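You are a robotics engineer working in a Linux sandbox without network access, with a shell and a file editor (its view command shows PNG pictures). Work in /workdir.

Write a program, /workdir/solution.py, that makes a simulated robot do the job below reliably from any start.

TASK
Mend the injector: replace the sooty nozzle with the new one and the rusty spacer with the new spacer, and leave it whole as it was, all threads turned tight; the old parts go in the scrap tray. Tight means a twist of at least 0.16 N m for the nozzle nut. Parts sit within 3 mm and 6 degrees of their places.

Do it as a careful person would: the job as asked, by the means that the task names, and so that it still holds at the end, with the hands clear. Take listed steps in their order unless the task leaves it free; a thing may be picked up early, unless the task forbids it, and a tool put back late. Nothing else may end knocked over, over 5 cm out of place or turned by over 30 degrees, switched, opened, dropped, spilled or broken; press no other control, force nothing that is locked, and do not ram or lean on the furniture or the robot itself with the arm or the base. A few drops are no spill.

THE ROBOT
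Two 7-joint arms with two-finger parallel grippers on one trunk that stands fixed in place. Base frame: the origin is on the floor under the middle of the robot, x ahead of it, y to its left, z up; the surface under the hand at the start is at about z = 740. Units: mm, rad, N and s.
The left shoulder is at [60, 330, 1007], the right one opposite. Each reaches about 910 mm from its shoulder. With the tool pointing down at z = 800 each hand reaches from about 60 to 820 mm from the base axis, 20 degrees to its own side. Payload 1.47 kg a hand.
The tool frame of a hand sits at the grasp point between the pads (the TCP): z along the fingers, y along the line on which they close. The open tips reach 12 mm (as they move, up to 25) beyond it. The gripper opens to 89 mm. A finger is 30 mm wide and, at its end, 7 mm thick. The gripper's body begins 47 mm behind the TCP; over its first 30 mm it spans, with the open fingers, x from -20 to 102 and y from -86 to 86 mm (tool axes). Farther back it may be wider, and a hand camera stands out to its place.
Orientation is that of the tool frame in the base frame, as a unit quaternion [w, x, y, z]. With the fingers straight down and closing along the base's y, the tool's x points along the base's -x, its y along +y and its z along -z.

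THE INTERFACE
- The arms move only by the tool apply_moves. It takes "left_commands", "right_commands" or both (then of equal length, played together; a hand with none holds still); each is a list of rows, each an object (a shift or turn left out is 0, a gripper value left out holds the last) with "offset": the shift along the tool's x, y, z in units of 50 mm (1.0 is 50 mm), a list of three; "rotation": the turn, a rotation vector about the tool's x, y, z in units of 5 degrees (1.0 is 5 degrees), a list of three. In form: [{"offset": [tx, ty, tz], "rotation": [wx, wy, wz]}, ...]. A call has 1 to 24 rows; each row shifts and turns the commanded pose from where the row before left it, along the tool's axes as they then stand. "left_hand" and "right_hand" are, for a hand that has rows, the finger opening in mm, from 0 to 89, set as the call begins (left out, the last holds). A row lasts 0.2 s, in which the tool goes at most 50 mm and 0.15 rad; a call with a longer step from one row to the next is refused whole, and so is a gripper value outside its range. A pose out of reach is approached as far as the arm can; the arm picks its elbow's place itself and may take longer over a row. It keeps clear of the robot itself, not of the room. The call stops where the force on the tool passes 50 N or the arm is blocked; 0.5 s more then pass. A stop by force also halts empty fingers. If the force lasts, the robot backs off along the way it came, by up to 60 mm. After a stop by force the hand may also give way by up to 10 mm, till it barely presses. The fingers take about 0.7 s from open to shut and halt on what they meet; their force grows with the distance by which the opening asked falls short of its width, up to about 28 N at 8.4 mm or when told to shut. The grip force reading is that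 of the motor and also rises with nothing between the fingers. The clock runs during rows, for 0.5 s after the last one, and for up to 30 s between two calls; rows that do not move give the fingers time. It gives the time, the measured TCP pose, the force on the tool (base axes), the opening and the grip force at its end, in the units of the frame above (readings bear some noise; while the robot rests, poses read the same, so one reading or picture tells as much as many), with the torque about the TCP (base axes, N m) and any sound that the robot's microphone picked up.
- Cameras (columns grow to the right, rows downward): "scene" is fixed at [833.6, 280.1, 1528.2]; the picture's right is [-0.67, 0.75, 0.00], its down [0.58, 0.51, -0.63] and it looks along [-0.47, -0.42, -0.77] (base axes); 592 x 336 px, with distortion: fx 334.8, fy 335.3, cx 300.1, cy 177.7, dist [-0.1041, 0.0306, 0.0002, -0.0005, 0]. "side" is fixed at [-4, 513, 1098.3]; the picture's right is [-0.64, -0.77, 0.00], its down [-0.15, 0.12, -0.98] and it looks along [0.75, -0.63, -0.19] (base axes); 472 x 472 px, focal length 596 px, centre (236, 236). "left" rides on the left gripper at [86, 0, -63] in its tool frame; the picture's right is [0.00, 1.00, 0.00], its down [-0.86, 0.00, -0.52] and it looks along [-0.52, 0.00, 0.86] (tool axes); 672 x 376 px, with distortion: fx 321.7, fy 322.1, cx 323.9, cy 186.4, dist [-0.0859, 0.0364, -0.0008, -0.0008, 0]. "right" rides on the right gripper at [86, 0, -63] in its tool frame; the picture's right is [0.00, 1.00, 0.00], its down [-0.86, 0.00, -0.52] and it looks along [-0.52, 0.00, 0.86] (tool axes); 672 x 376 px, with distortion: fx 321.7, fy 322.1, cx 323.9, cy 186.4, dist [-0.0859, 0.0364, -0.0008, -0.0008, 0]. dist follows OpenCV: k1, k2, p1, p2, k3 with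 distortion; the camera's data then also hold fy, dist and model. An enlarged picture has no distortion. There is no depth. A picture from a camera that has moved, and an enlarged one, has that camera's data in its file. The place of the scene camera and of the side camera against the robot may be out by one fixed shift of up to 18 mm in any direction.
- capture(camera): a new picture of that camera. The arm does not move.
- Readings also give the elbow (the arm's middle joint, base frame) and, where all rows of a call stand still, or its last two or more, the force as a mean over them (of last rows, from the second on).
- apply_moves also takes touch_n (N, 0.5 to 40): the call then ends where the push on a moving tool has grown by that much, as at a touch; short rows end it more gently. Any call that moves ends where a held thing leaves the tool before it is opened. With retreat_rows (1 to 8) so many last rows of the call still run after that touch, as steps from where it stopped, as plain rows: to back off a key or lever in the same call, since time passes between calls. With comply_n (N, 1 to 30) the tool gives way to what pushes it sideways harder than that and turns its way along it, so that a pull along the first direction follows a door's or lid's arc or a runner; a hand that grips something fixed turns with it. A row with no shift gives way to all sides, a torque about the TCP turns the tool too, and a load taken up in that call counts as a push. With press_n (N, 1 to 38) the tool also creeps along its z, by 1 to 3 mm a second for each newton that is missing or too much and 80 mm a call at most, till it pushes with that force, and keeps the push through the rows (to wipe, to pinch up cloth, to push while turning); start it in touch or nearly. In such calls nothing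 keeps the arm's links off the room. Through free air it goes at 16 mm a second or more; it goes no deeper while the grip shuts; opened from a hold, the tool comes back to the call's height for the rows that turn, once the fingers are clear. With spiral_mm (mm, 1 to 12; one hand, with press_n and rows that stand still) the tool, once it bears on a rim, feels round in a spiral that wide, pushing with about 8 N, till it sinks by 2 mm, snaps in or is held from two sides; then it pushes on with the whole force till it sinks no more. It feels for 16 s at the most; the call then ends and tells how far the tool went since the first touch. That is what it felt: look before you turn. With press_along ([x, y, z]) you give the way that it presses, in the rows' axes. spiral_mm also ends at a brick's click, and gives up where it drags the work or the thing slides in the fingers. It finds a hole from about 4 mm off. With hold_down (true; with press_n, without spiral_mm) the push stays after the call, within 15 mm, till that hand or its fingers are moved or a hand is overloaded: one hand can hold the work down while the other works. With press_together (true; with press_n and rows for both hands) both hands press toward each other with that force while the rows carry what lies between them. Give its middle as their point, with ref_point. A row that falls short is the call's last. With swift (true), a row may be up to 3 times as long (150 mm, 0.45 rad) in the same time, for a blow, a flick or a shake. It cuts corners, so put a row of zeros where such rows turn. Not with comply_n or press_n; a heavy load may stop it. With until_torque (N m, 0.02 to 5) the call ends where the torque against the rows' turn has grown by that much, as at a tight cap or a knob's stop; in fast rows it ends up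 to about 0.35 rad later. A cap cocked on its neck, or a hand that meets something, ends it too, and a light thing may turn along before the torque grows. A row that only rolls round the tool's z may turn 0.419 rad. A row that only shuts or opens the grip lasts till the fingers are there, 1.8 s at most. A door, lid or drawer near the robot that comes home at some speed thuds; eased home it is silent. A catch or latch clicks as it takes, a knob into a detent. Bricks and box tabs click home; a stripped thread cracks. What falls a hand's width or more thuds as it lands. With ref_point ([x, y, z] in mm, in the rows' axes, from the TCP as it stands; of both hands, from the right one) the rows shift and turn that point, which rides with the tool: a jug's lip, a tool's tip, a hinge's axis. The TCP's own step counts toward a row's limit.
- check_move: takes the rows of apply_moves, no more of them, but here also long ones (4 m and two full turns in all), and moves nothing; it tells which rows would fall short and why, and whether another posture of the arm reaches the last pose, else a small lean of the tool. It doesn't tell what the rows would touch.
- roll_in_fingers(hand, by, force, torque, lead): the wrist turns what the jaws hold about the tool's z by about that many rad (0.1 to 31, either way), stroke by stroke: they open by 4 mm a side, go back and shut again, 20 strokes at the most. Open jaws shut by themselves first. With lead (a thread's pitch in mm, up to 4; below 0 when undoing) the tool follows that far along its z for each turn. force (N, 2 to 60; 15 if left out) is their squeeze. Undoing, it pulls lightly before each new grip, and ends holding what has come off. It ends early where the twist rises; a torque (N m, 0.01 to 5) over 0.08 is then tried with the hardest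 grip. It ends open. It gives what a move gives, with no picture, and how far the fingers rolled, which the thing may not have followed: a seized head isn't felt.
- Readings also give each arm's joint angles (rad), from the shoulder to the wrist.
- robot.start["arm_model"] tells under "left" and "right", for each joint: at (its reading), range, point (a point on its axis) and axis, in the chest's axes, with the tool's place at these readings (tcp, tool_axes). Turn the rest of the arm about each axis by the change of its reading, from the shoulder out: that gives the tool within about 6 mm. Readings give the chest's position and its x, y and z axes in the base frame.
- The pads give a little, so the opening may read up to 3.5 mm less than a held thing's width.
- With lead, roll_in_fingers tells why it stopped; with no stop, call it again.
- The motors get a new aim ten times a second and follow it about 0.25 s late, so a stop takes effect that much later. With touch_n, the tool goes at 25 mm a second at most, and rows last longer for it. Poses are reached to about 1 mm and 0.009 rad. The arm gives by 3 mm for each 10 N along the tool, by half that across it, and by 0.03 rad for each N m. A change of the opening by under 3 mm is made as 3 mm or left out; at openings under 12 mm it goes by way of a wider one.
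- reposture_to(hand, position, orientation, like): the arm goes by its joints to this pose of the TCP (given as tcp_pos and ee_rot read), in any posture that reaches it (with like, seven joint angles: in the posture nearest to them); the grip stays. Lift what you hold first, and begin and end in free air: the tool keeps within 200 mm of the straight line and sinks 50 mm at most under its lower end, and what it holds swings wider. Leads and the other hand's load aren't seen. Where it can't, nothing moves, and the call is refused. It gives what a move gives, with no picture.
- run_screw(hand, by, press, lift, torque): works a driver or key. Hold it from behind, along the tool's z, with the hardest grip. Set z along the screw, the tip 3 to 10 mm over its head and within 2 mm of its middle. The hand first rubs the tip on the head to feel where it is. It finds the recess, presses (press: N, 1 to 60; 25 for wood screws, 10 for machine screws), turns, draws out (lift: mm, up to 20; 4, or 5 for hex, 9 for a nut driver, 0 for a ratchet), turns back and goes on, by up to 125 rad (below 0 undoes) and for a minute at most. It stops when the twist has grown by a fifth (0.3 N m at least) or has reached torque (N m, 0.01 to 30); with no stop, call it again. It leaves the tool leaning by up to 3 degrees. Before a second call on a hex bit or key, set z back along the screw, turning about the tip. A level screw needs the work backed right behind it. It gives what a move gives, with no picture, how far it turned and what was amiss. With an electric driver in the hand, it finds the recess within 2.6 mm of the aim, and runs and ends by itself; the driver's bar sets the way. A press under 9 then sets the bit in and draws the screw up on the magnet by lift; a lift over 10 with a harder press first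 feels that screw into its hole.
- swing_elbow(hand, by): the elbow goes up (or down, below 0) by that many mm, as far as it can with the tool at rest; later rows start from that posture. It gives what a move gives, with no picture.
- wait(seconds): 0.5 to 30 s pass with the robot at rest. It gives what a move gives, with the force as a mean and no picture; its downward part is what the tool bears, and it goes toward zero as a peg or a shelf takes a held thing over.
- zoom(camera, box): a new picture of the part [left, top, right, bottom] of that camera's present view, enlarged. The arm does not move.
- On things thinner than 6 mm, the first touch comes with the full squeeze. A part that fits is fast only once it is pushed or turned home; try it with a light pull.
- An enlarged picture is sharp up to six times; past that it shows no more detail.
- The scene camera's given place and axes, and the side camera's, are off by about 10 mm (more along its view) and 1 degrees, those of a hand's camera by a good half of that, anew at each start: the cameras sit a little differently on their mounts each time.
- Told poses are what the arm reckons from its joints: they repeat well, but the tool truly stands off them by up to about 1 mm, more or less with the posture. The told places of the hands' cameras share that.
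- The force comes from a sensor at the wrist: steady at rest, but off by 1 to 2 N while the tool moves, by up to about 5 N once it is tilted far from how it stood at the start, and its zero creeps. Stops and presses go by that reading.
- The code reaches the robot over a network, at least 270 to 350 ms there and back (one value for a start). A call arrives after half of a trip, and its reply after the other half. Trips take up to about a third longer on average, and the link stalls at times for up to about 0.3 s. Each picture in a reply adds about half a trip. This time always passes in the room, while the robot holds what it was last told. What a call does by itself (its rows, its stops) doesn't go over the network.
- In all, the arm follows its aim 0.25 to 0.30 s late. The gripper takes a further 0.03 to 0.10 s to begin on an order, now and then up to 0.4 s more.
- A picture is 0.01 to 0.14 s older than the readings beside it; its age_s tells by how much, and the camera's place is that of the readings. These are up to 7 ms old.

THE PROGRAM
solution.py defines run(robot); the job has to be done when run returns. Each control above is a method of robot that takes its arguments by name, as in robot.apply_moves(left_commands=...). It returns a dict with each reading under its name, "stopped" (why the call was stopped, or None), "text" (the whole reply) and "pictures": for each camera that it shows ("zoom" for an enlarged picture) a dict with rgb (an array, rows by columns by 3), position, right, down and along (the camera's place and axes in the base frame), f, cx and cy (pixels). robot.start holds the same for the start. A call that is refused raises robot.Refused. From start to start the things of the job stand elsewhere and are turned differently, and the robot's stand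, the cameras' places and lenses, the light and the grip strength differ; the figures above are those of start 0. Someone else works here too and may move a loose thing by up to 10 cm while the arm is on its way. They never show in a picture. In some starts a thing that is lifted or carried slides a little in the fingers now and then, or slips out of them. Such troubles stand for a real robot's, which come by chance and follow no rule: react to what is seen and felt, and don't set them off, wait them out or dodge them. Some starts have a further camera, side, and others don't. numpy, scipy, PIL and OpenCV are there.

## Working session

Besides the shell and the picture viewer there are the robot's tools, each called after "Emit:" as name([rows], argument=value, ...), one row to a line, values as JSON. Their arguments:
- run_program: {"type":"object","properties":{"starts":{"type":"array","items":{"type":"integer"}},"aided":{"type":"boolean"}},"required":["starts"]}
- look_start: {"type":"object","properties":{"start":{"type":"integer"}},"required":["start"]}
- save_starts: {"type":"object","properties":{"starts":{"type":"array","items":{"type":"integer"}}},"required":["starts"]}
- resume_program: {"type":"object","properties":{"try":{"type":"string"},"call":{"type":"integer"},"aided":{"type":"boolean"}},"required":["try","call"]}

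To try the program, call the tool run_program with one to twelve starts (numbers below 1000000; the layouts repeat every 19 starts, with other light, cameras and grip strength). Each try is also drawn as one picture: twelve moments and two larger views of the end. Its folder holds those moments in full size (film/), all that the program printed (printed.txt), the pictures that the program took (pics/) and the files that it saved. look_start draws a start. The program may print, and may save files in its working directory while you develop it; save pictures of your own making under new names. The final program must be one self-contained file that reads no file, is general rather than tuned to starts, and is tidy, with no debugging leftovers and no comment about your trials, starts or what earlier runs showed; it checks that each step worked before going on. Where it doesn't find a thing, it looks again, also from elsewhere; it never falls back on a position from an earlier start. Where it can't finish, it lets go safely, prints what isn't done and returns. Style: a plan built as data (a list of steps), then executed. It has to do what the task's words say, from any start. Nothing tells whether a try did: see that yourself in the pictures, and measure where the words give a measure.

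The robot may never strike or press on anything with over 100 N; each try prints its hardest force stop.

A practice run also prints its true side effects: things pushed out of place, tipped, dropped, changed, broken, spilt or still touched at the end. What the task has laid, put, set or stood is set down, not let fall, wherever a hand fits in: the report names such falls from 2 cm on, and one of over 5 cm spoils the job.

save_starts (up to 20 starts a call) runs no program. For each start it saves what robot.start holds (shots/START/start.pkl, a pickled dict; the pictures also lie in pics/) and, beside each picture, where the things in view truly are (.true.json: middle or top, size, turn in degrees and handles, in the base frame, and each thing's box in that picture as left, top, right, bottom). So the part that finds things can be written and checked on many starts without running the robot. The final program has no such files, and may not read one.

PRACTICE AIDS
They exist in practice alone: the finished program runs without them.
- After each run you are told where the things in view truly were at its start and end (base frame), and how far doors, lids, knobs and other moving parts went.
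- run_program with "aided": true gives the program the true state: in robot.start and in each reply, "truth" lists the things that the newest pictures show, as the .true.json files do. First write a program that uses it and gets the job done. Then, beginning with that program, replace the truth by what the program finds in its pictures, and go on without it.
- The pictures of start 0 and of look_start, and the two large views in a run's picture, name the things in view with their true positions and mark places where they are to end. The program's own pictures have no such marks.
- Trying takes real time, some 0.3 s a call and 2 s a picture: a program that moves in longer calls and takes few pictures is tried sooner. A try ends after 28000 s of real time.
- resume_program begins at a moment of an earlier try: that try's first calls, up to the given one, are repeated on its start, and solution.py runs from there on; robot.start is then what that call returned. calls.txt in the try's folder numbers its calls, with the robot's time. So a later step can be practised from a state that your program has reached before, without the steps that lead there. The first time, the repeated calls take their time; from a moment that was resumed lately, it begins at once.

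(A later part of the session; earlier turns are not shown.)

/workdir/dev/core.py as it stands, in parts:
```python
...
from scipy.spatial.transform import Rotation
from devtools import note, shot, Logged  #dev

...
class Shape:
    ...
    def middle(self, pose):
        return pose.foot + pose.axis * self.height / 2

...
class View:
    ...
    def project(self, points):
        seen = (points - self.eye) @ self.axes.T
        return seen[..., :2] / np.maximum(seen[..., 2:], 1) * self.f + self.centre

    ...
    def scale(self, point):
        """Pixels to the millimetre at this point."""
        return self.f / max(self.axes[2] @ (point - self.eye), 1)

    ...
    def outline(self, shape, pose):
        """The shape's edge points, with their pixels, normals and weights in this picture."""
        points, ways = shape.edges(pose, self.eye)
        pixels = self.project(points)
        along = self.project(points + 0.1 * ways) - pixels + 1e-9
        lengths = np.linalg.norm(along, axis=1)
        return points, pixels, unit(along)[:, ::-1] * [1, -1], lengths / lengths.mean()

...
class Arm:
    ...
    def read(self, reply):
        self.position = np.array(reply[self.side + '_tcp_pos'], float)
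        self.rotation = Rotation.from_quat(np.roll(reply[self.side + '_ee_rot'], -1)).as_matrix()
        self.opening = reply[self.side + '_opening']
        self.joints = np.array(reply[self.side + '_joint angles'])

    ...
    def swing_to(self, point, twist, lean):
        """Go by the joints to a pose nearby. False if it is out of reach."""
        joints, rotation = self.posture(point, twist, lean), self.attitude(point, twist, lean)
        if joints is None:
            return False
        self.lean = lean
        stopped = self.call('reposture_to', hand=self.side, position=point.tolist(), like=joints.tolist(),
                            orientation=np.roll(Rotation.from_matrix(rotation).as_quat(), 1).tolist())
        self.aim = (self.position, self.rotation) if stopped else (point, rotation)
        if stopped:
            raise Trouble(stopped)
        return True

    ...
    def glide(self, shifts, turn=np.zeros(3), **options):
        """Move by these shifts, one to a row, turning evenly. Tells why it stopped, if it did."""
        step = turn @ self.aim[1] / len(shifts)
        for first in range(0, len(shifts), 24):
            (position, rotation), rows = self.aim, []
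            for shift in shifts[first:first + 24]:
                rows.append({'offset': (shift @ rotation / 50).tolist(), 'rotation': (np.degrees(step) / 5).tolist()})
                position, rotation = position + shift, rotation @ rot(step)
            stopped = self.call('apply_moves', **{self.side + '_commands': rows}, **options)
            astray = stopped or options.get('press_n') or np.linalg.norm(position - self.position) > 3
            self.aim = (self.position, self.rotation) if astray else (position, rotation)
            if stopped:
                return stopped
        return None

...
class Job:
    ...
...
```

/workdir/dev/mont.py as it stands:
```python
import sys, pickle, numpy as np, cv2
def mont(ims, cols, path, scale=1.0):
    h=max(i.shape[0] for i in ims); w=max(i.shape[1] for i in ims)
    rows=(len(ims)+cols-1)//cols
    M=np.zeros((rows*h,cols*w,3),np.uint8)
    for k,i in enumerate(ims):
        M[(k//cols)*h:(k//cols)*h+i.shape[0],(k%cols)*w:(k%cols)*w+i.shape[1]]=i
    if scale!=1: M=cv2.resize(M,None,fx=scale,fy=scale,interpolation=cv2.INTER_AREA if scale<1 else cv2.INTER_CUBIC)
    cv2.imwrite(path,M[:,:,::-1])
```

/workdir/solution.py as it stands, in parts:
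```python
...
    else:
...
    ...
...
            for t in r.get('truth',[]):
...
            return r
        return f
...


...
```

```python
        arm.travel(level(point, arm.origin[2] + TRAVEL), twist, lean)
        arm.set_fingers(part.width + FINGER_GAP)
        if look and not self.on_injector(part):
            if arm.go_level(point[2] + part.shape.height * abs(part.pose.axis[2]) + 30, 5, touch_n=5):
                raise Trouble(f'the hand met something over the {part.name}')
            before = part.pose
            found = self.identify(arm, part, part.shape.middle(before), 12)
            turned = np.linalg.norm(np.cross(part.pose.axis, before.axis)) > 0.2
            if not found or turned or apart(part.shape.middle(part.pose), part.shape.middle(before)) > 8:
                raise Trouble(f'the {part.name} has moved')
            point = self.grip_point(arm, part, twist, lean)
            arm.glide([level(point - arm.position, 0)])
        if arm.go_level(point[2] + 8, 5, touch_n=4) or arm.go_level(point[2], 2, touch_n=3):
            if arm.position[2] > point[2] + 5:
                raise Trouble(f'the fingers met something on the way to the {part.name}')
            arm.go_level(arm.position[2] + 1.5, 2)
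        arm.set_fingers(0)
        if abs(arm.opening - part.width + 1) > 3:
            arm.set_fingers(part.width + FINGER_GAP)
            raise Trouble(f'the fingers did not close on the {part.name}')
        arm.take(part)
        arm.rise()

    def set_down(self, arm, spot, twist, lean):
        """Put the load on the surface at spot, by touch, and let go."""
        part, rotation = arm.load, arm.attitude(spot, twist, lean)
        hanging = Pose(rotation @ arm.load_pose.foot, rotation @ arm.load_pose.axis)
        fingers = FINGERTIP * np.cos(lean) + 13.5 * abs(np.sin(lean))
        point = spot - level(part.shape.middle(hanging), min(part.shape.lowest(hanging), -fingers))
        arm.travel(level(point, arm.origin[2] + TRAVEL), arm.twist_facing(point, rotation[:, 0]), lean)
        touched = arm.feel_down(point[2], 14)
        note('   set down', part.name, 'expected', point, 'got', arm.position, touched)  #dev
        if not touched or arm.position[2] > point[2] + 18:
            raise Trouble(f'the {part.name} did not come to rest where it should')
        arm.set_fingers(part.width + FINGER_GAP)
        arm.rise()

    def plan_spot(self, arm, part, lean):
        """A bare spot nearby, and a twist, with room for the hand at this lean."""
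        columns, options = self.obstacles(part), []
        for spot in self.chart.bare_spots(50):
            gap = apart(columns, spot).min()
            if gap > 50 and 340 < apart(spot, self.right.shoulder) < 620:
                cost = apart(spot, arm.position) / 60 + apart(spot, arm.origin) / 60 - min(gap, 80) / 10
                for twist in (-2.3, -1.6, -0.8, 0.8, 1.6, 2.3) + (0,) * (lean >= 0):
                    point = spot + 15 * Z - 18 * arm.attitude(spot, twist, lean)[:, 2]
                    room = arm.room(columns, point, twist, lean, part.width + FINGER_GAP)
                    options.append((cost + 0.5 * abs(twist) - min(room, 25), spot, point, twist))
        for _, spot, point, twist in sorted(options, key=lambda option: option[0])[:150]:
            if arm.reaches(point, twist, lean):
                note('   spot', spot, twist, lean)  #dev
                return spot, twist
        raise Trouble('there is no free spot on the table')

    def stand_load(self, arm):
        """Set the load down on a bare spot, turned as far toward upright as the hand can lean."""
        self.look_in_hand(arm)
        across, _, along = arm.load_pose.axis
        lean = np.arctan2(across, -along)
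        lean = np.clip(lean if lean > -2 else np.pi, *LEAN_RANGE) * (abs(lean) > 0.05)
        self.set_down(arm, *self.plan_spot(arm, arm.load, lean), lean)

    def pick_up_anyhow(self, arm, part):
        twist, lean, room = self.plan_grip(arm, part, (0, 0.25, -0.25, 0.5, -0.5))
        if room < -6:
            raise Trouble(f'there is no room to grip the {part.name}')
        self.pick_up(arm, part, twist, lean)

    def turn_up(self, arm, part):
        """Turn a fallen part up by a quarter, or first lay it where there is room for that."""
        twist, lean, room = self.plan_grip(arm, part, LEAN_RANGE[:1], turning=True)
        if room > 5 and not self.in_tray(part.handle):
            self.pick_up(arm, part, twist, lean)
            self.stand_load(arm)
        else:
            self.pick_up_anyhow(arm, part)
            lean = arm.lean
            spot, twist = self.plan_spot(arm, part, LEAN_RANGE[0])
            self.set_down(arm, spot, twist if arm.load_pose.axis[0] > 0 else wrap(twist + np.pi), lean)

    def fetch(self, part):
        """Get the part upright into an upright hand. Gives that arm, or None if the part is in place."""
        for _ in range(8):
            arm = self.locate(part)
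            if self.on_injector(part) and self.seated(arm, part):
                return None
            if tilt(part.pose.axis) > 0.6:
                self.turn_up(arm, part)
                continue
            self.pick_up_anyhow(arm, part)
            if not arm.lean:
                return arm
            self.stand_load(arm)
        raise Trouble(f'the {part.name} would not stand upright')

    def holder(self, part):
        return next((arm for arm in (self.right, self.left) if arm.load is part), None)

    def lower_onto_injector(self, arm, part):
        """Line the load up with the injector's axis and slide it down to its seat."""
        guide = part.beneath.seat + NOZZLE.height if part is self.nut else PIN_TOP
        arm.travel(arm.origin + TRAVEL * Z)
        for gap in (14, 7, 7, 7):
            arm.go_level(arm.aim[0][2] + arm.origin[2] + guide + gap - part.pose.foot[2], 5, touch_n=5)
            if not self.look_in_hand(arm) or tilt(part.pose.axis) > 0.14:
                self.stand_load(arm)
                raise Trouble(f'the {part.name} lay askew in the fingers')
            turn = np.cross(part.pose.axis, Z) * (tilt(part.pose.axis) > 0.025)
            shift = level(arm.origin - arm.position - rot(turn) @ (part.pose.foot - arm.position), 0)
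            note('   align', shift, np.degrees(turn))  #dev
            if gap < 10 and np.linalg.norm(shift) < 0.5 and not turn.any():
                break
            arm.glide([shift / 2] * 2 + [0 * Z], turn)
        seat = arm.position[2] + arm.origin[2] + part.seat - part.pose.foot[2]
        arm.feel_down(seat, 45)
        note('   lowered to', arm.position, 'over seat %.1f' % (arm.position[2] - seat))  #dev
        if arm.position[2] > seat + 2.5:
            arm.glide([0 * Z] * 4, press_n=8, spiral_mm=3)
            note('   spiral to', arm.position, 'over seat %.1f' % (arm.position[2] - seat))  #dev
        if arm.position[2] > seat + 4:
            raise Trouble(f'the {part.name} would not go down to its seat')
        arm.set_fingers(part.width + FINGER_GAP)

    def roll_nut(self, direction, **options):
        """Take the nut and turn it till the roll tells of a stop; that reason is given."""
        arm = self.right
        point = level(arm.origin, self.nut.handle[2] + FINGERTIP - 10)
        arm.travel(arm.origin + TRAVEL * Z)
        arm.set_fingers(self.nut.width + FINGER_GAP)
        if arm.go_level(point[2], 5, touch_n=4):
            raise Trouble('the fingers met something on the way to the nut')
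        for _ in range(5):
            stopped = arm.call('roll_in_fingers', hand=arm.side, by=31 * direction, lead=PITCH * direction,
                               force=25, **options)
            arm.aim = arm.position, arm.rotation
            if stopped:
                return stopped
        raise Trouble('the nut turns without end')

    # -------------------------------------------------------------------------- the steps

    def take_nut_off(self):
        nut = self.nut
        if not self.holder(nut):
            arm = self.locate(nut)
            if not self.on_injector(nut):
                return
            stopped = self.roll_nut(-1, torque=1.0)
            if 'come off' not in stopped:
                raise Trouble(f'the nut did not come off: {stopped}')
            nut.pose = Pose(arm.origin + nut.seat * Z, Z)
            arm.take(nut)
            if arm.go_level(arm.position[2] + 20, 3, touch_n=10):
                arm.set_fingers(nut.width + FINGER_GAP)
                raise Trouble('the nut still holds on its thread')
            arm.rise()
        self.stand_load(self.holder(nut))
        self.locate(nut)

    def scrap(self, name):
        part = self.parts[name]
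        if not self.holder(part):
            arm = self.locate(part)
            if self.in_tray(part.shape.middle(part.pose)):
                return
            self.pick_up_anyhow(arm, part)
        arm = self.holder(part)
        if arm is self.left:
            self.stand_load(arm)
            raise Trouble(f'the {name} had to be brought nearer first')
        lean = arm.lean
        self.look_at_tray(arm)
        columns, options = self.obstacles(part), []
        for along in (-32, 32, 0):
            spot = self.tray.middle + along * self.tray.axes[0]
            for way in (1, -1):
                twist = arm.twist_facing(spot, way * self.tray.axes[0])
                room = arm.room(columns, spot + 28 * Z, twist, lean, part.width + FINGER_GAP)
                if arm.reaches(spot + 28 * Z, twist, lean):
                    options.append((min(room, apart(columns, spot).min() - 20, 15) - abs(twist), spot, twist))
        if not options:
            raise Trouble('the scrap tray is out of reach')
        self.set_down(arm, *max(options, key=lambda option: option[0])[1:], lean)
        self.locate(part)
        if not self.in_tray(part.shape.middle(part.pose)):
            raise Trouble(f'the {name} is not in the scrap tray')

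    def fit(self, name):
        part = self.parts[name]
        arm = self.holder(part) or self.fetch(part)
        if arm:
            self.lower_onto_injector(arm, part)
            arm.rise()
            arm.set_fingers(60)
            if not self.see_on_injector(arm, part) or not self.seated(arm, part):
                raise Trouble(f'the {name} is not in its place')

    def tighten_nut(self):
        arm, nut = self.use(self.right), self.nut
        stopped = self.roll_nut(1, torque=TORQUE)
        arm.set_fingers(60)
        if 'torque' not in stopped:
            raise Trouble(f'the nut did not come tight: {stopped}')
        if not self.see_on_injector(arm, nut):
            raise Trouble('the nut was not seen on the injector')
        note('   nut height', nut.pose.foot - arm.origin)  #dev
        if nut.pose.foot[2] - arm.origin[2] > nut.seat - THREAD_DEPTH + 1.5:
            raise Trouble('the nut came tight too high up')

    def check_tray(self):
        self.look_at_tray(self.use(self.right))
        for name in ('sooty nozzle', 'rusty spacer'):
            self.scrap(name)

    def stand_clear(self):
        for arm in (self.right, self.left):
            if arm.load:
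                self.stand_load(arm)
        self.park(self.right)
        self.park(self.left)

    def recover(self):
        """After trouble: let things come to rest and take the working hand up, out of their way."""
        for arm in (self.right, self.left):
            if arm not in self.parked:
                arm.call('wait', seconds=2)
                arm.rise()


# What each step brings about, the method of Job that does it, and that method's arguments.
PLAN = [
    ('the injector found', Job.find_injector, ()),
    ('the left camera calibrated', Job.calibrate, ('left',)),
    ('the right camera calibrated', Job.calibrate, ('right',)),
    ('the tray and the new parts found', Job.survey, ('new spacer', 'new nozzle')),
    ('the nut taken off', Job.take_nut_off, ()),
    ('the sooty nozzle scrapped', Job.scrap, ('sooty nozzle',)),
    ('the rusty spacer scrapped', Job.scrap, ('rusty spacer',)),
    ('the new spacer fitted', Job.fit, ('new spacer',)),
    ('the new nozzle fitted', Job.fit, ('new nozzle',)),
    ('the nut put on', Job.fit, ('nut',)),
    ('the nut tightened', Job.tighten_nut, ()),
    ('the scrap tray checked', Job.check_tray, ()),
]


def attempt(job, method, arguments, tries=TRIES):
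    """Run one step till it works. False if it never does."""
    for number in range(tries):
        try:
            if number:
                job.recover()
            method(job, *arguments)
            return True
        except Trouble as trouble:
            print(f'{method.__name__}: {trouble}')
    return False


def run(robot):
    robot = Logged(robot)  #dev
    job = Job(robot)
    for index, (aim, method, arguments) in enumerate(PLAN):
        note('STEP', aim)  #dev
        if not attempt(job, method, arguments):
            print('Not done:', '; '.join(step[0] for step in PLAN[index:]))
            break
    else:
        print('The injector is mended and the old parts are in the scrap tray.')
    attempt(job, Job.stand_clear, (), 3)
    robot.finish()  #dev
```

```text
New file created successfully at /workdir/dev/core.py
```

```bash
cd /workdir; cat > dev/devtools.py <<'EOF'
import os, pickle, time, traceback
np.set_printoptions(precision=2,suppress=True,linewidth=200)
class DEV: lines=[]; n=0; shots=0; t=0; robot=None; truth={}; meta=[]; echo=0
def note(*a,level=1):
    s=' '.join(str(x) for x in a); DEV.lines.append('[%d %.0fs] %s'%(DEV.n,DEV.t,s))
    with open('dev.txt','a') as f: f.write(DEV.lines[-1]+'\n')
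    if level<=DEV.echo: print(DEV.lines[-1])
def shot(tag,view,shape=None,fit=None):
    DEV.shots+=1
    if shape is None: im=view
    else:
        P=shape.middle(fit); out=360; u,v=view.project(P); w=(shape.height/2+26)*view.scale(P); k=out/2/w
        M=np.array([[k,0,out/2-u*k],[0,k,out/2-v*k]])
        im=cv2.warpAffine((255*(view.picture['rgb']/255.)**0.7).astype(np.uint8),M,(out,out),flags=cv2.INTER_LINEAR)
        for a,b in view.outline(shape,fit)[1]*k+M[:,2]: cv2.circle(im,(int(np.clip(a,-999,999)*8),int(np.clip(b,-999,999)*8)),6,(0,255,0),-1,cv2.LINE_AA,3)
        cv2.putText(im,'%d %s'%(DEV.n,tag),(3,14),0,0.42,(255,255,0),1); cv2.putText(im,'%.2f'%fit.score,(3,34),0,0.6,(0,255,255),2)
        tr=[t for n,t in DEV.truth.items() if n in tag or ('nut' in tag and n=='nozzle nut')]
        note('    fit',tag,'%.2f'%fit.score,P,fit.axis,('TRUE %s %s'%(tr[0]['centre'],tr[0]['tilt'])) if tr else '',level=2)
        DEV.meta.append(dict(n=DEV.n,tag=tag,eye=view.eye,axes=view.axes,wood=view.wood,fit=tuple(fit)))
    cv2.imwrite('shot_%03d.jpg'%DEV.shots,np.ascontiguousarray(im[:,:,::-1]))
class Logged:
    def __init__(s,robot): s.robot=robot; s.start=robot.start; s.Refused=robot.Refused; DEV.robot=s
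    def __getattr__(s,name):
        def f(**kw):
            r=getattr(s.robot,name)(**kw); DEV.n+=1; DEV.t=r.get('time',DEV.t)
            for t in r.get('truth',[]):
                if 'centre' in t: DEV.truth[t['name']]=t
            if name!='zoom':
                h=kw.get('hand') or ('left' if 'left_commands' in kw else 'right')
                extra=[l[:260] for l in r['text'].split('\n') if not l.startswith(('left_','right_','time','chest','right joints','left joints','stops so far','hardest press'))]
                k={a:b for a,b in kw.items() if not a.endswith('commands') and a not in('like','orientation','hand','position')}
                note('        ',h[0],name[:5],k,r[h+'_tcp_pos'],'F',r[h+'_contact_force'],'o',r[h+'_opening'],'elb',r[h+'_elbow'][1],extra,level=3)
                if any('leant' in e or 'blocked' in e for e in extra): print('!!!',DEV.lines[-1])
            return r
        return f
    def finish(s): pickle.dump(DEV.meta,open('meta.pkl','wb'))
EOF
cat > dev/build.py <<'EOF'
import sys,re
src=open('/workdir/dev/core.py').read()
mode=sys.argv[1] if len(sys.argv)>1 else 'dev'
if mode=='final':
    out='\n'.join(l for l in src.split('\n') if not l.rstrip().endswith('#dev'))
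else:
    out=src.replace('from devtools import note, shot, Logged  #dev',open('/workdir/dev/devtools.py').read())
    for f in sys.argv[2:]: out+='\n'+open(f).read()
open('/workdir/solution.py','w').write(out)
compile(out,'solution.py','exec'); print(mode,len(out.split('\n')),'lines')
EOF
cat > dev/shots.py <<'EOF'
import sys,glob; sys.path.insert(0,'/workdir/dev')
from mont import *
run=sys.argv[1]; fs=sorted(glob.glob(f'/workdir/runs/{run}/shot_*.jpg'))
if len(sys.argv)>2: fs=fs[int(sys.argv[2]):int(sys.argv[3]) if len(sys.argv)>3 else None]
ims=[cv2.imread(f)[:,:,::-1] for f in fs]; print(len(ims))
c=4 if len(ims)<=12 else 6 if len(ims)<=30 else 7
mont(ims,c,'/workdir/view/a.png',min(1,1900/c/360))
EOF
python dev/build.py dev; python -c "
import pickle
s=pickle.load(open('shots/0/start.pkl','rb')); print({k:v for k,v in s['pictures']['right'].items() if k!='rgb'})"
```

```text
dev 1250 lines
{'position': array([ 256. , -190.1, 1210.5]), 'right': array([-2.2e-03,  1.0e+00,  3.0e-04]), 'down': array([0.8553, 0.0017, 0.5181]), 'along': array([ 0.5181,  0.0014, -0.8553]), 'f': 321.7, 'cx': 323.9, 'cy': 186.4, 'fy': 322.1, 'dist': array([-0.0859,  0.0364, -0.0008, -0.0008,  0.    ]), 'model': 'radial', 'age_s': 0.094}
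```

```bash
cd /workdir && wc -l dev/core.py && sed -n 1,420p dev/core.py
```

```text
1213 dev/core.py
"""Mend the injector: fit the new spacer and nozzle, scrap the old ones, tighten the nut.

Things are found with the hand cameras, by colour and then by fitting the outline of each
turned part to the edges in an enlarged picture. PLAN lists the steps. Each step checks its
own result and raises Trouble where that fails; it is then tried again from a fresh look.
Lengths are in mm, angles in rad, places in the base frame.
"""
from collections import namedtuple
from functools import cached_property

import cv2
import numpy as np
from scipy.optimize import least_squares
from scipy.spatial.transform import Rotation
from devtools import note, shot, Logged  #dev

X, Y, Z = np.eye(3)

TABLE = 740             # rough level of the table, set right by touch
PIN_TOP = 115           # heights over the table, from here on
TRAVEL = 220
OVERHEAD = 290          # over everything that stands on the table
TRAY_FLOOR, TRAY_RIM = 4, 30
TRAY_SIZE = np.array([150, 120])
PITCH = 1.5
THREAD_DEPTH = 6        # how far the nut goes down its thread
TORQUE = 0.25           # N m
FINGERTIP = 25.5        # how far the nearly shut fingers reach beyond the TCP
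FINGER_GAP = 14         # how much wider than a part the fingers open
CAMERA_PITCH = 0.543    # the lean at which a hand's camera looks straight down
LEAN_RANGE = (-0.52, 0.96)
GOOD_FIT = 0.45
TRIES = 6

Pose = namedtuple('Pose', 'foot axis')
Fit = namedtuple('Fit', 'score foot axis')
Tray = namedtuple('Tray', 'middle axes')


class Trouble(Exception):
    """A step did not work out."""


def rot(vector):
    return Rotation.from_rotvec(vector).as_matrix()


def unit(vectors):
    return vectors / np.linalg.norm(vectors, axis=-1, keepdims=True)


def wrap(angle):
    return (angle + np.pi) % (2 * np.pi) - np.pi


def heading(angle):
    return np.array([np.cos(angle), np.sin(angle), 0])


def level(point, z):
    return np.array([point[0], point[1], z], float)


def apart(one, other):
    """The distance seen from above."""
    return np.linalg.norm(one[..., :2] - other[..., :2], axis=-1)


def tilt(axis):
    return np.arccos(np.clip(axis[2], -1, 1))


def disc(size):
    return cv2.getStructuringElement(cv2.MORPH_ELLIPSE, (int(size) | 1,) * 2)


# ------------------------------------------------------------------------------ the parts

class Shape:
    """A turned shape, given by the corners (radius, height) of its half section."""
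    CELL = 0.1

    def __init__(self, corners, hold=0, ends=(1,)):
        self.corners = np.array(corners, float)
        self.radius, self.height = self.corners.max(0)
        self.hold = hold        # the height at which it is gripped
        self.ends = ends        # the ways up that it can stand and that can be told apart
        solid = np.zeros((int(self.height / self.CELL) + 4, int(self.radius / self.CELL) + 4), np.uint8)
        cv2.fillPoly(solid, [np.round(self.corners / self.CELL + [0, 1]).astype(np.int32)], 1)
        self.solid = cv2.erode(solid, np.ones((5, 5))) > 0

    def middle(self, pose):
        return pose.foot + pose.axis * self.height / 2

    def lowest(self, pose):
        radii, heights = self.corners.T
        return pose.foot[2] + (heights * pose.axis[2] - radii * np.hypot(*pose.axis[:2])).min()

    def resting(self, point):
        """The poses in which it can rest on a level surface at this point."""
        standing = [Pose(point + Z * self.height * (end < 0), Z * end) for end in self.ends]
        lying = [Pose(point + Z * self.radius - heading(angle) * self.height / 2, heading(angle))
                 for angle in np.arange(24) * np.pi / 12]
        return standing + lying

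    def edges(self, pose, eye):
        """Points and directions of the rims and outlines that can be seen from eye."""
        side = unit(np.cross(pose.axis, eye - pose.foot) + 1e-6 * np.cross(pose.axis, [1, 2, 3]))
        frame = np.array([np.cross(side, pose.axis), side, pose.axis])
        eye = frame @ (eye - pose.foot)
        points, ways = [], []
        for r, h in self.corners[self.corners[:, 0] > 0]:
            turn = np.linspace(0, 2 * np.pi, int(4 * r), endpoint=False)
            points.append(np.c_[r * np.cos(turn), r * np.sin(turn), h + 0 * turn])
            ways.append(np.c_[-np.sin(turn), np.cos(turn), 0 * turn])
        for (r0, h0), (r1, h1) in zip(self.corners, self.corners[1:]):
            if h1 - h0 < 3:
                continue
            cos = (r0 + (r1 - r0) / (h1 - h0) * (eye[2] - h0)) / max(eye[0], 1e-6)
            for sin in np.array([-1, 1]) * np.sqrt(1 - cos ** 2) if abs(cos) < 1 else ():
                ends = np.array([[r0 * cos, r0 * sin, h0], [r1 * cos, r1 * sin, h1]])
                points.append(np.linspace(*ends, int((h1 - h0) / 1.5) + 2)[1:-1])
                ways.append(np.tile(unit(ends[1] - ends[0]), (len(points[-1]), 1)))
        points, ways = np.vstack(points), np.vstack(ways)
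        rays = points[:, None] + unit(eye - points)[:, None] * np.geomspace(0.5, 90, 50)[:, None]
        rows = np.clip(rays[..., 2] / self.CELL + 1.5, 0, self.solid.shape[0] - 1)
        columns = np.minimum(np.hypot(rays[..., 0], rays[..., 1]) / self.CELL + 0.5, self.solid.shape[1] - 1)
        seen = ~self.solid[rows.astype(int), columns.astype(int)].any(1)
        return pose.foot + points[seen] @ frame, ways[seen] @ frame


SPACER = Shape([(3.6, 0.8), (4.4, 0), (12, 0), (12, 11.4), (11.4, 12), (4.4, 12), (3.6, 11.2)], hold=6)
NOZZLE = Shape([(0, 12), (3.6, 12), (3.6, 0), (12, 0), (12, 20.5), (10.5, 22), (6, 22), (6, 48.5),
                (2, 54), (0, 54)], hold=11)
NUT = Shape([(13, 46), (13, 0), (17.2, 0), (17.3, 50.3), (16.8, 51), (7.9, 51), (7, 50), (7, 46)],
            hold=26, ends=(1, -1))
# The nut with a nozzle standing out of it, as on the whole injector.
CROWN = Shape([(0, 0), (17.4, 0), (17.4, 50.3), (16.9, 51), (7.8, 51), (6.1, 51), (6.1, 72.4),
               (2, 77.8), (0, 77.8)])


class Part:
    def __init__(self, name, shape, colour, seat, beneath=None):
        self.name, self.shape, self.colour = name, shape, colour
        self.seat = seat            # the height of its foot over the table when it is in its place
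        self.beneath = beneath      # the part that has to be in place first
        self.pose = None            # where it was last seen or felt

    @property
    def handle(self):
        return self.pose.foot + self.pose.axis * self.shape.hold

    @property
    def width(self):
        return 2 * self.shape.radius


# ------------------------------------------------------------------------------ seeing

class View:
    """An enlarged picture, with its camera's place corrected by the mount's error."""

    def __init__(self, picture, mount, wood):
        self.picture, self.wood = picture, wood
        self.f, self.centre = picture['f'], np.array([picture['cx'], picture['cy']])
        self.size = np.array(picture['rgb'].shape[1::-1])
        self.remount(mount)
        self.slope_maps = {}

    def remount(self, mount):
        axes = np.array([self.picture[key] for key in ('right', 'down', 'along')])
        self.eye = self.picture['position'] + mount[:3] @ axes
        self.axes = rot(mount[3:]) @ axes

    def project(self, points):
        seen = (points - self.eye) @ self.axes.T
        return seen[..., :2] / np.maximum(seen[..., 2:], 1) * self.f + self.centre

    def shows(self, pixels, border=2):
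        return ((pixels >= border) & (pixels < self.size - border)).all(-1)

    def scale(self, point):
        """Pixels to the millimetre at this point."""
        return self.f / max(self.axes[2] @ (point - self.eye), 1)

    def meet(self, pixels, point, normal=Z):
        """Where the rays of these pixels meet the plane through point."""
        rays = ((pixels - self.centre) / self.f) @ self.axes[:2] + self.axes[2]
        return self.eye + rays * ((point - self.eye) @ normal / (rays @ normal))[..., None]

    @cached_property
    def tones(self):
        """Lightness, redness and yellowness, on a scale of logarithms."""
        red, green, blue = np.log(self.picture['rgb'].astype(np.float32) + 10).transpose(2, 0, 1)
        return np.dstack([(red + 2 * green + blue) / 4, red - green, green - blue])

    @cached_property
    def colours(self):
        """Masks of the materials, told by how they differ from the table's wood."""
        light, red, yellow = (cv2.GaussianBlur(self.tones, (0, 0), 1.2) - self.wood).transpose(2, 0, 1)
        steel = (yellow < -0.13) & (red < 0.1)
        return {
            'wood': (red + yellow + 0.15 * light > -0.15) & (red < 0.18) & (yellow < 0.2) & (light > -0.9),
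            'paint': (yellow >= 0.2) & (light > -0.3) & (red < 0.08),
            'brass': (yellow > 0.22) & (red < 0.45),
            'steel': steel & (light > -1),
            'paper': steel & (light > 0),
            'plate': steel & (red < -0.13),
            'tray': (red > 0.27) & (yellow < 0.05),
            'dark': light < -0.85,
        }

    def slopes(self, blur):
        """The tensor of the picture's gradients, in units of its noise."""
        blur = max(1.0, round(blur * 4) / 4)
        if blur not in self.slope_maps:
            tones = cv2.GaussianBlur(self.tones * np.float32([1, 2, 2]), (0, 0), blur)
            du, dv = cv2.Sobel(tones, -1, 1, 0), cv2.Sobel(tones, -1, 0, 1)
            slopes = np.dstack([(du * du).sum(2), (du * dv).sum(2), (dv * dv).sum(2)])
            self.slope_maps[blur] = slopes / (np.median(slopes[..., 0] + slopes[..., 2]) + 1e-6)
        return self.slope_maps[blur]

    def outline(self, shape, pose):
        """The shape's edge points, with their pixels, normals and weights in this picture."""
        points, ways = shape.edges(pose, self.eye)
        pixels = self.project(points)
        along = self.project(points + 0.1 * ways) - pixels + 1e-9
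        lengths = np.linalg.norm(along, axis=1)
        return points, pixels, unit(along)[:, ::-1] * [1, -1], lengths / lengths.mean()

    def silhouette(self, shape, pose):
        """The mask of the pixels that the shape covers."""
        mask = np.zeros(self.size[::-1], np.uint8)
        across = unit(np.cross(pose.axis, [1, 2, 3]))
        ring = rot(np.outer(np.arange(24) * np.pi / 12, pose.axis)) @ across
        rims = [self.project(pose.foot + h * pose.axis + r * ring) for r, h in shape.corners]
        for pair in zip(rims, rims[1:]):
            cv2.fillConvexPoly(mask, cv2.convexHull(np.vstack(pair).astype(np.int32)), 1)
        return mask > 0

    def patches(self, mask, z, smallest, largest):
        """The middles, at the level z, of the patches of about that size that lie on the bench."""
        mask = cv2.morphologyEx(mask.astype(np.uint8), cv2.MORPH_CLOSE, disc(7))
        bench = self.colours['wood'] | self.colours['paint'] | self.colours['tray']
        count, labels, stats, _ = cv2.connectedComponentsWithStats(mask)
        found = []
        for label, (left, top, width, height, area) in list(enumerate(stats))[1:]:
            point = self.meet(np.array([left + width / 2, top + height / 2]), z * Z)
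            scale = self.scale(point)
            if np.sqrt(area) / scale > smallest and max(width, height) / scale < largest:
                patch = (labels == label).astype(np.uint8)
                if bench[cv2.dilate(patch, disc(13)) > cv2.dilate(patch, disc(7))].mean() > 0.35:
                    found.append(point)
        return found


def power_across(slopes, normals):
    u, v = normals[..., 0], normals[..., 1]
    return np.maximum(slopes[..., 0] * u * u + 2 * slopes[..., 1] * u * v + slopes[..., 2] * v * v, 0)


def slide(view, shape, guesses, reach, normal=Z):
    """Slide each guessed pose over the picture, in the plane of that normal; the best come first."""
    scale = view.scale(shape.middle(guesses[0]))
    shrink = min(1.0, 1.5 / scale)
    span = int(reach * scale * shrink) + 1
    slopes = view.slopes(0.3 * scale)
    maps = []
    for angle in np.arange(12) * np.pi / 12:
        clear = (power_across(slopes, heading(angle)) / (slopes[..., 0] + slopes[..., 2] + 6)) ** 4
        clear = cv2.resize(clear.astype(np.float32), None, fx=shrink, fy=shrink, interpolation=cv2.INTER_AREA)
        maps.append(np.pad(clear - 0.7 * cv2.GaussianBlur(clear, (0, 0), 4), 2 * span))
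    fits = []
    for guess in guesses:
        _, pixels, normals, weights = view.outline(shape, guess)
        bins = np.round(np.arctan2(normals[:, 1], normals[:, 0]) * 12 / np.pi).astype(int) % 12
        corners = np.round((pixels + 0.5) * shrink - 0.5).astype(int) + span
        total = np.zeros((2 * span + 1,) * 2)
        for (u, v), index, weight in zip(corners, bins, weights):
            patch = maps[index][v:v + len(total), u:u + len(total)]
            if min(u, v) >= 0 and patch.shape == total.shape:
                total += weight * patch
        shift = (np.array(np.unravel_index(total.argmax(), total.shape))[::-1] - span) / shrink
        middle = shape.middle(guess)
        moved = view.meet(view.project(middle) + shift, middle, normal) - middle
        fits.append(Fit(total.max() / len(pixels), guess.foot + moved, guess.axis))
    return sorted(fits, key=lambda fit: -fit.score)


def nearest_edges(slopes, pixels, normals, reach):
    """How far along its normal each point's edge lies, and how clear that edge is."""
    steps = np.linspace(-reach, reach, 21)
    line = (pixels[:, None] + steps[:, None] * normals[:, None]).astype(np.float32)
    found = cv2.remap(slopes, line, None, cv2.INTER_LINEAR)
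    power = power_across(found, normals[:, None])
    clear = (power / (found[..., 0] + found[..., 2] + 3)) ** 2
    peak = (power[:, 1:-1] >= power[:, :-2]) & (power[:, 1:-1] > power[:, 2:])
    merit = peak * clear[:, 1:-1] * np.exp(-2 * (steps[1:-1] / reach) ** 2)
    index, best = np.arange(len(merit)), merit.argmax(1)
    before, at, after = (np.sqrt(power[index, best + k]) for k in range(3))
    between = np.clip(0.5 * (after - before) / (np.abs(2 * at - before - after) + 1e-6), -0.5, 0.5)
    return steps[best + 1] + between * reach / 10, merit[index, best]


def refine(view, shape, pose, shifts, turns=(), reaches=(2, 1.2, 0.8, 0.6, 0.6)):
    """Shift and turn the shape, in the given ways only, till its edges lie on the picture's."""
    scale = view.scale(shape.middle(pose))
    slopes = view.slopes(0.2 * scale)
    for reach in np.maximum(np.array(reaches) * scale, 2.5):
        points, pixels, normals, weights = view.outline(shape, pose)
        offsets, merit = nearest_edges(slopes, pixels, normals, reach)
        middle = shape.middle(pose)
        moves = list(shifts) + [np.cross(turn, points - middle) / 20 for turn in turns]
        effect = np.array([((view.project(points + move / 10) - pixels) * normals).sum(1) * 10 for move in moves])
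        step = np.zeros(len(moves))
        for _ in range(4):
            trust = effect * weights * merit / (1 + (3 * (offsets - step @ effect) / reach) ** 2)
            step = np.linalg.solve(trust @ effect.T + np.eye(len(moves)), trust @ offsets)
        axis = rot(step[len(shifts):] @ np.reshape(turns, (-1, 3)) / 20) @ pose.axis
        pose = Pose(middle + step[:len(shifts)] @ np.array(shifts) - axis * shape.height / 2, axis)
    return Fit((weights * merit).mean(), *pose)


def best(fits):
    return max(fits, key=lambda fit: fit.score)


def fit_resting(view, shape, point, reach):
    """The best pose of a shape that stands or lies near this point of the bench."""
    fits = slide(view, shape, shape.resting(point), reach)[:3]
    flat = best(refine(view, shape, fit, [X, Y], [Z]) for fit in fits)
    free = best(refine(view, shape, fit, [X, Y, Z], [X, Y, Z], (3, 2, 2, 1.2, 0.8, 0.6, 0.6)) for fit in fits)
    propped = free.score > flat.score + 0.05 and -2 < shape.lowest(free) - point[2] < 32
    return free if propped else flat


def colour_of(view, shape, pose):
    """Whether the shape at this pose looks like brass, like bright steel or dark."""
    inside = view.silhouette(shape, pose)
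    around = cv2.dilate(inside.astype(np.uint8), disc(12 * view.scale(pose.foot))) > inside
    if not inside.any() or not around.any():
        return None
    light = view.tones[..., 0]
    dimness = np.percentile(light[around], 75) - np.percentile(light[inside], 80)
    note('      colour', 'brass %.2f steel %.2f dark %.2f dim %.2f' % (view.colours['brass'][inside].mean(), view.colours['steel'][inside].mean(), view.colours['dark'][inside].mean(), dimness), np.median(view.tones[inside], 0) - view.wood, level=2)  #dev
    if view.colours['brass'][inside].mean() > 0.3:
        return 'brass'
    return 'dark' if view.colours['dark'][inside].mean() > 0.7 and dimness > 0.45 else 'steel'


def fit_tray(view, table):
    """The tray, if the picture shows the whole of it, and the middle of what it shows."""
    mask = cv2.morphologyEx(view.colours['tray'].astype(np.uint8), cv2.MORPH_OPEN, disc(3))
    contours = cv2.findContours(mask, cv2.RETR_EXTERNAL, cv2.CHAIN_APPROX_SIMPLE)[0]
    if not contours:
        return None, None
    hull = cv2.convexHull(max(contours, key=cv2.contourArea))[:, 0].astype(float)
    low, high = (np.float32(view.meet(hull, (table + z) * Z)[:, :2]) for z in (2, TRAY_RIM))
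    area, footprint = cv2.intersectConvexConvex(low, high)
    if area < 3000:
        return None, None
    middle, size, angle = cv2.minAreaRect(footprint)
    middle = level(middle, table + TRAY_FLOOR)
    note('    tray', middle, size, angle, level=2)  #dev
    if np.abs(sorted(size, reverse=True) - TRAY_SIZE).max() > 10:
        return None, middle
    angle = np.radians(angle + 90 * (size[0] < size[1]))
    return Tray(middle, np.array([heading(angle), heading(angle + np.pi / 2)])), middle


class Chart:
    """The table from above: where it is bare, and what stands on it, as columns (x, y, top)."""
    CELL = 4

    def __init__(self, views, origin):
        steps = np.mgrid[-280:420:self.CELL, -520:640:self.CELL, 0:1]
        self.cells = origin + steps[..., 0].transpose(1, 2, 0)
        self.origin = origin
        seen, bare, paper = np.zeros((3,) + self.cells.shape[:2], bool)
        for view in views:
            pixels = view.project(self.cells)
            shown = view.shows(pixels)
            u, v = pixels[shown].astype(int).T
            seen |= shown
            bare[shown] |= (view.colours['wood'] | view.colours['paint'])[v, u]
            paper[shown] |= view.colours['paper'][v, u]
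        bare = cv2.morphologyEx(bare.astype(np.uint8), cv2.MORPH_OPEN, disc(3))
        top = self.hulls(bare, 10000)
        tall = self.hulls(cv2.morphologyEx(np.uint8(paper > bare), cv2.MORPH_OPEN, disc(5)), 200)
        if top.any():
            tall |= self.cells[..., 1] < self.cells[top][:, 1].min() - 40
        self.tall = self.columns(tall > cv2.erode(np.uint8(tall), disc(3)), OVERHEAD - 20)
        self.low = self.columns((cv2.erode(np.uint8(top), disc(5)) > bare) & seen & ~tall, 25)
        self.elbow_room = cv2.distanceTransform(bare, cv2.DIST_L2, 5) * self.CELL
        shot('chart', np.dstack([bare * 120, tall * 255, ((cv2.erode(np.uint8(top), disc(5)) > bare) & seen) * 255]).astype(np.uint8)[::-1, ::-1])  #dev

    @staticmethod
    def hulls(mask, least_area):
        filled = np.zeros_like(mask)
        for contour in cv2.findContours(mask, cv2.RETR_EXTERNAL, cv2.CHAIN_APPROX_SIMPLE)[0]:
            if cv2.contourArea(contour) > least_area:
                cv2.fillConvexPoly(filled, cv2.convexHull(contour), 1)
        return filled > 0

    def columns(self, mask, height):
        return self.cells[mask] + height * Z

    def forget(self, point, radius):
        self.low = self.low[apart(self.low, point) > radius]

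    def bare_spots(self, margin):
        spots, room = self.cells[::6, ::6], self.elbow_room[::6, ::6]
        return spots[(room > margin) & (apart(spots, self.origin) < 240)]


# ------------------------------------------------------------------------------ moving

class Arm:
    """One arm with its gripper and camera.
```

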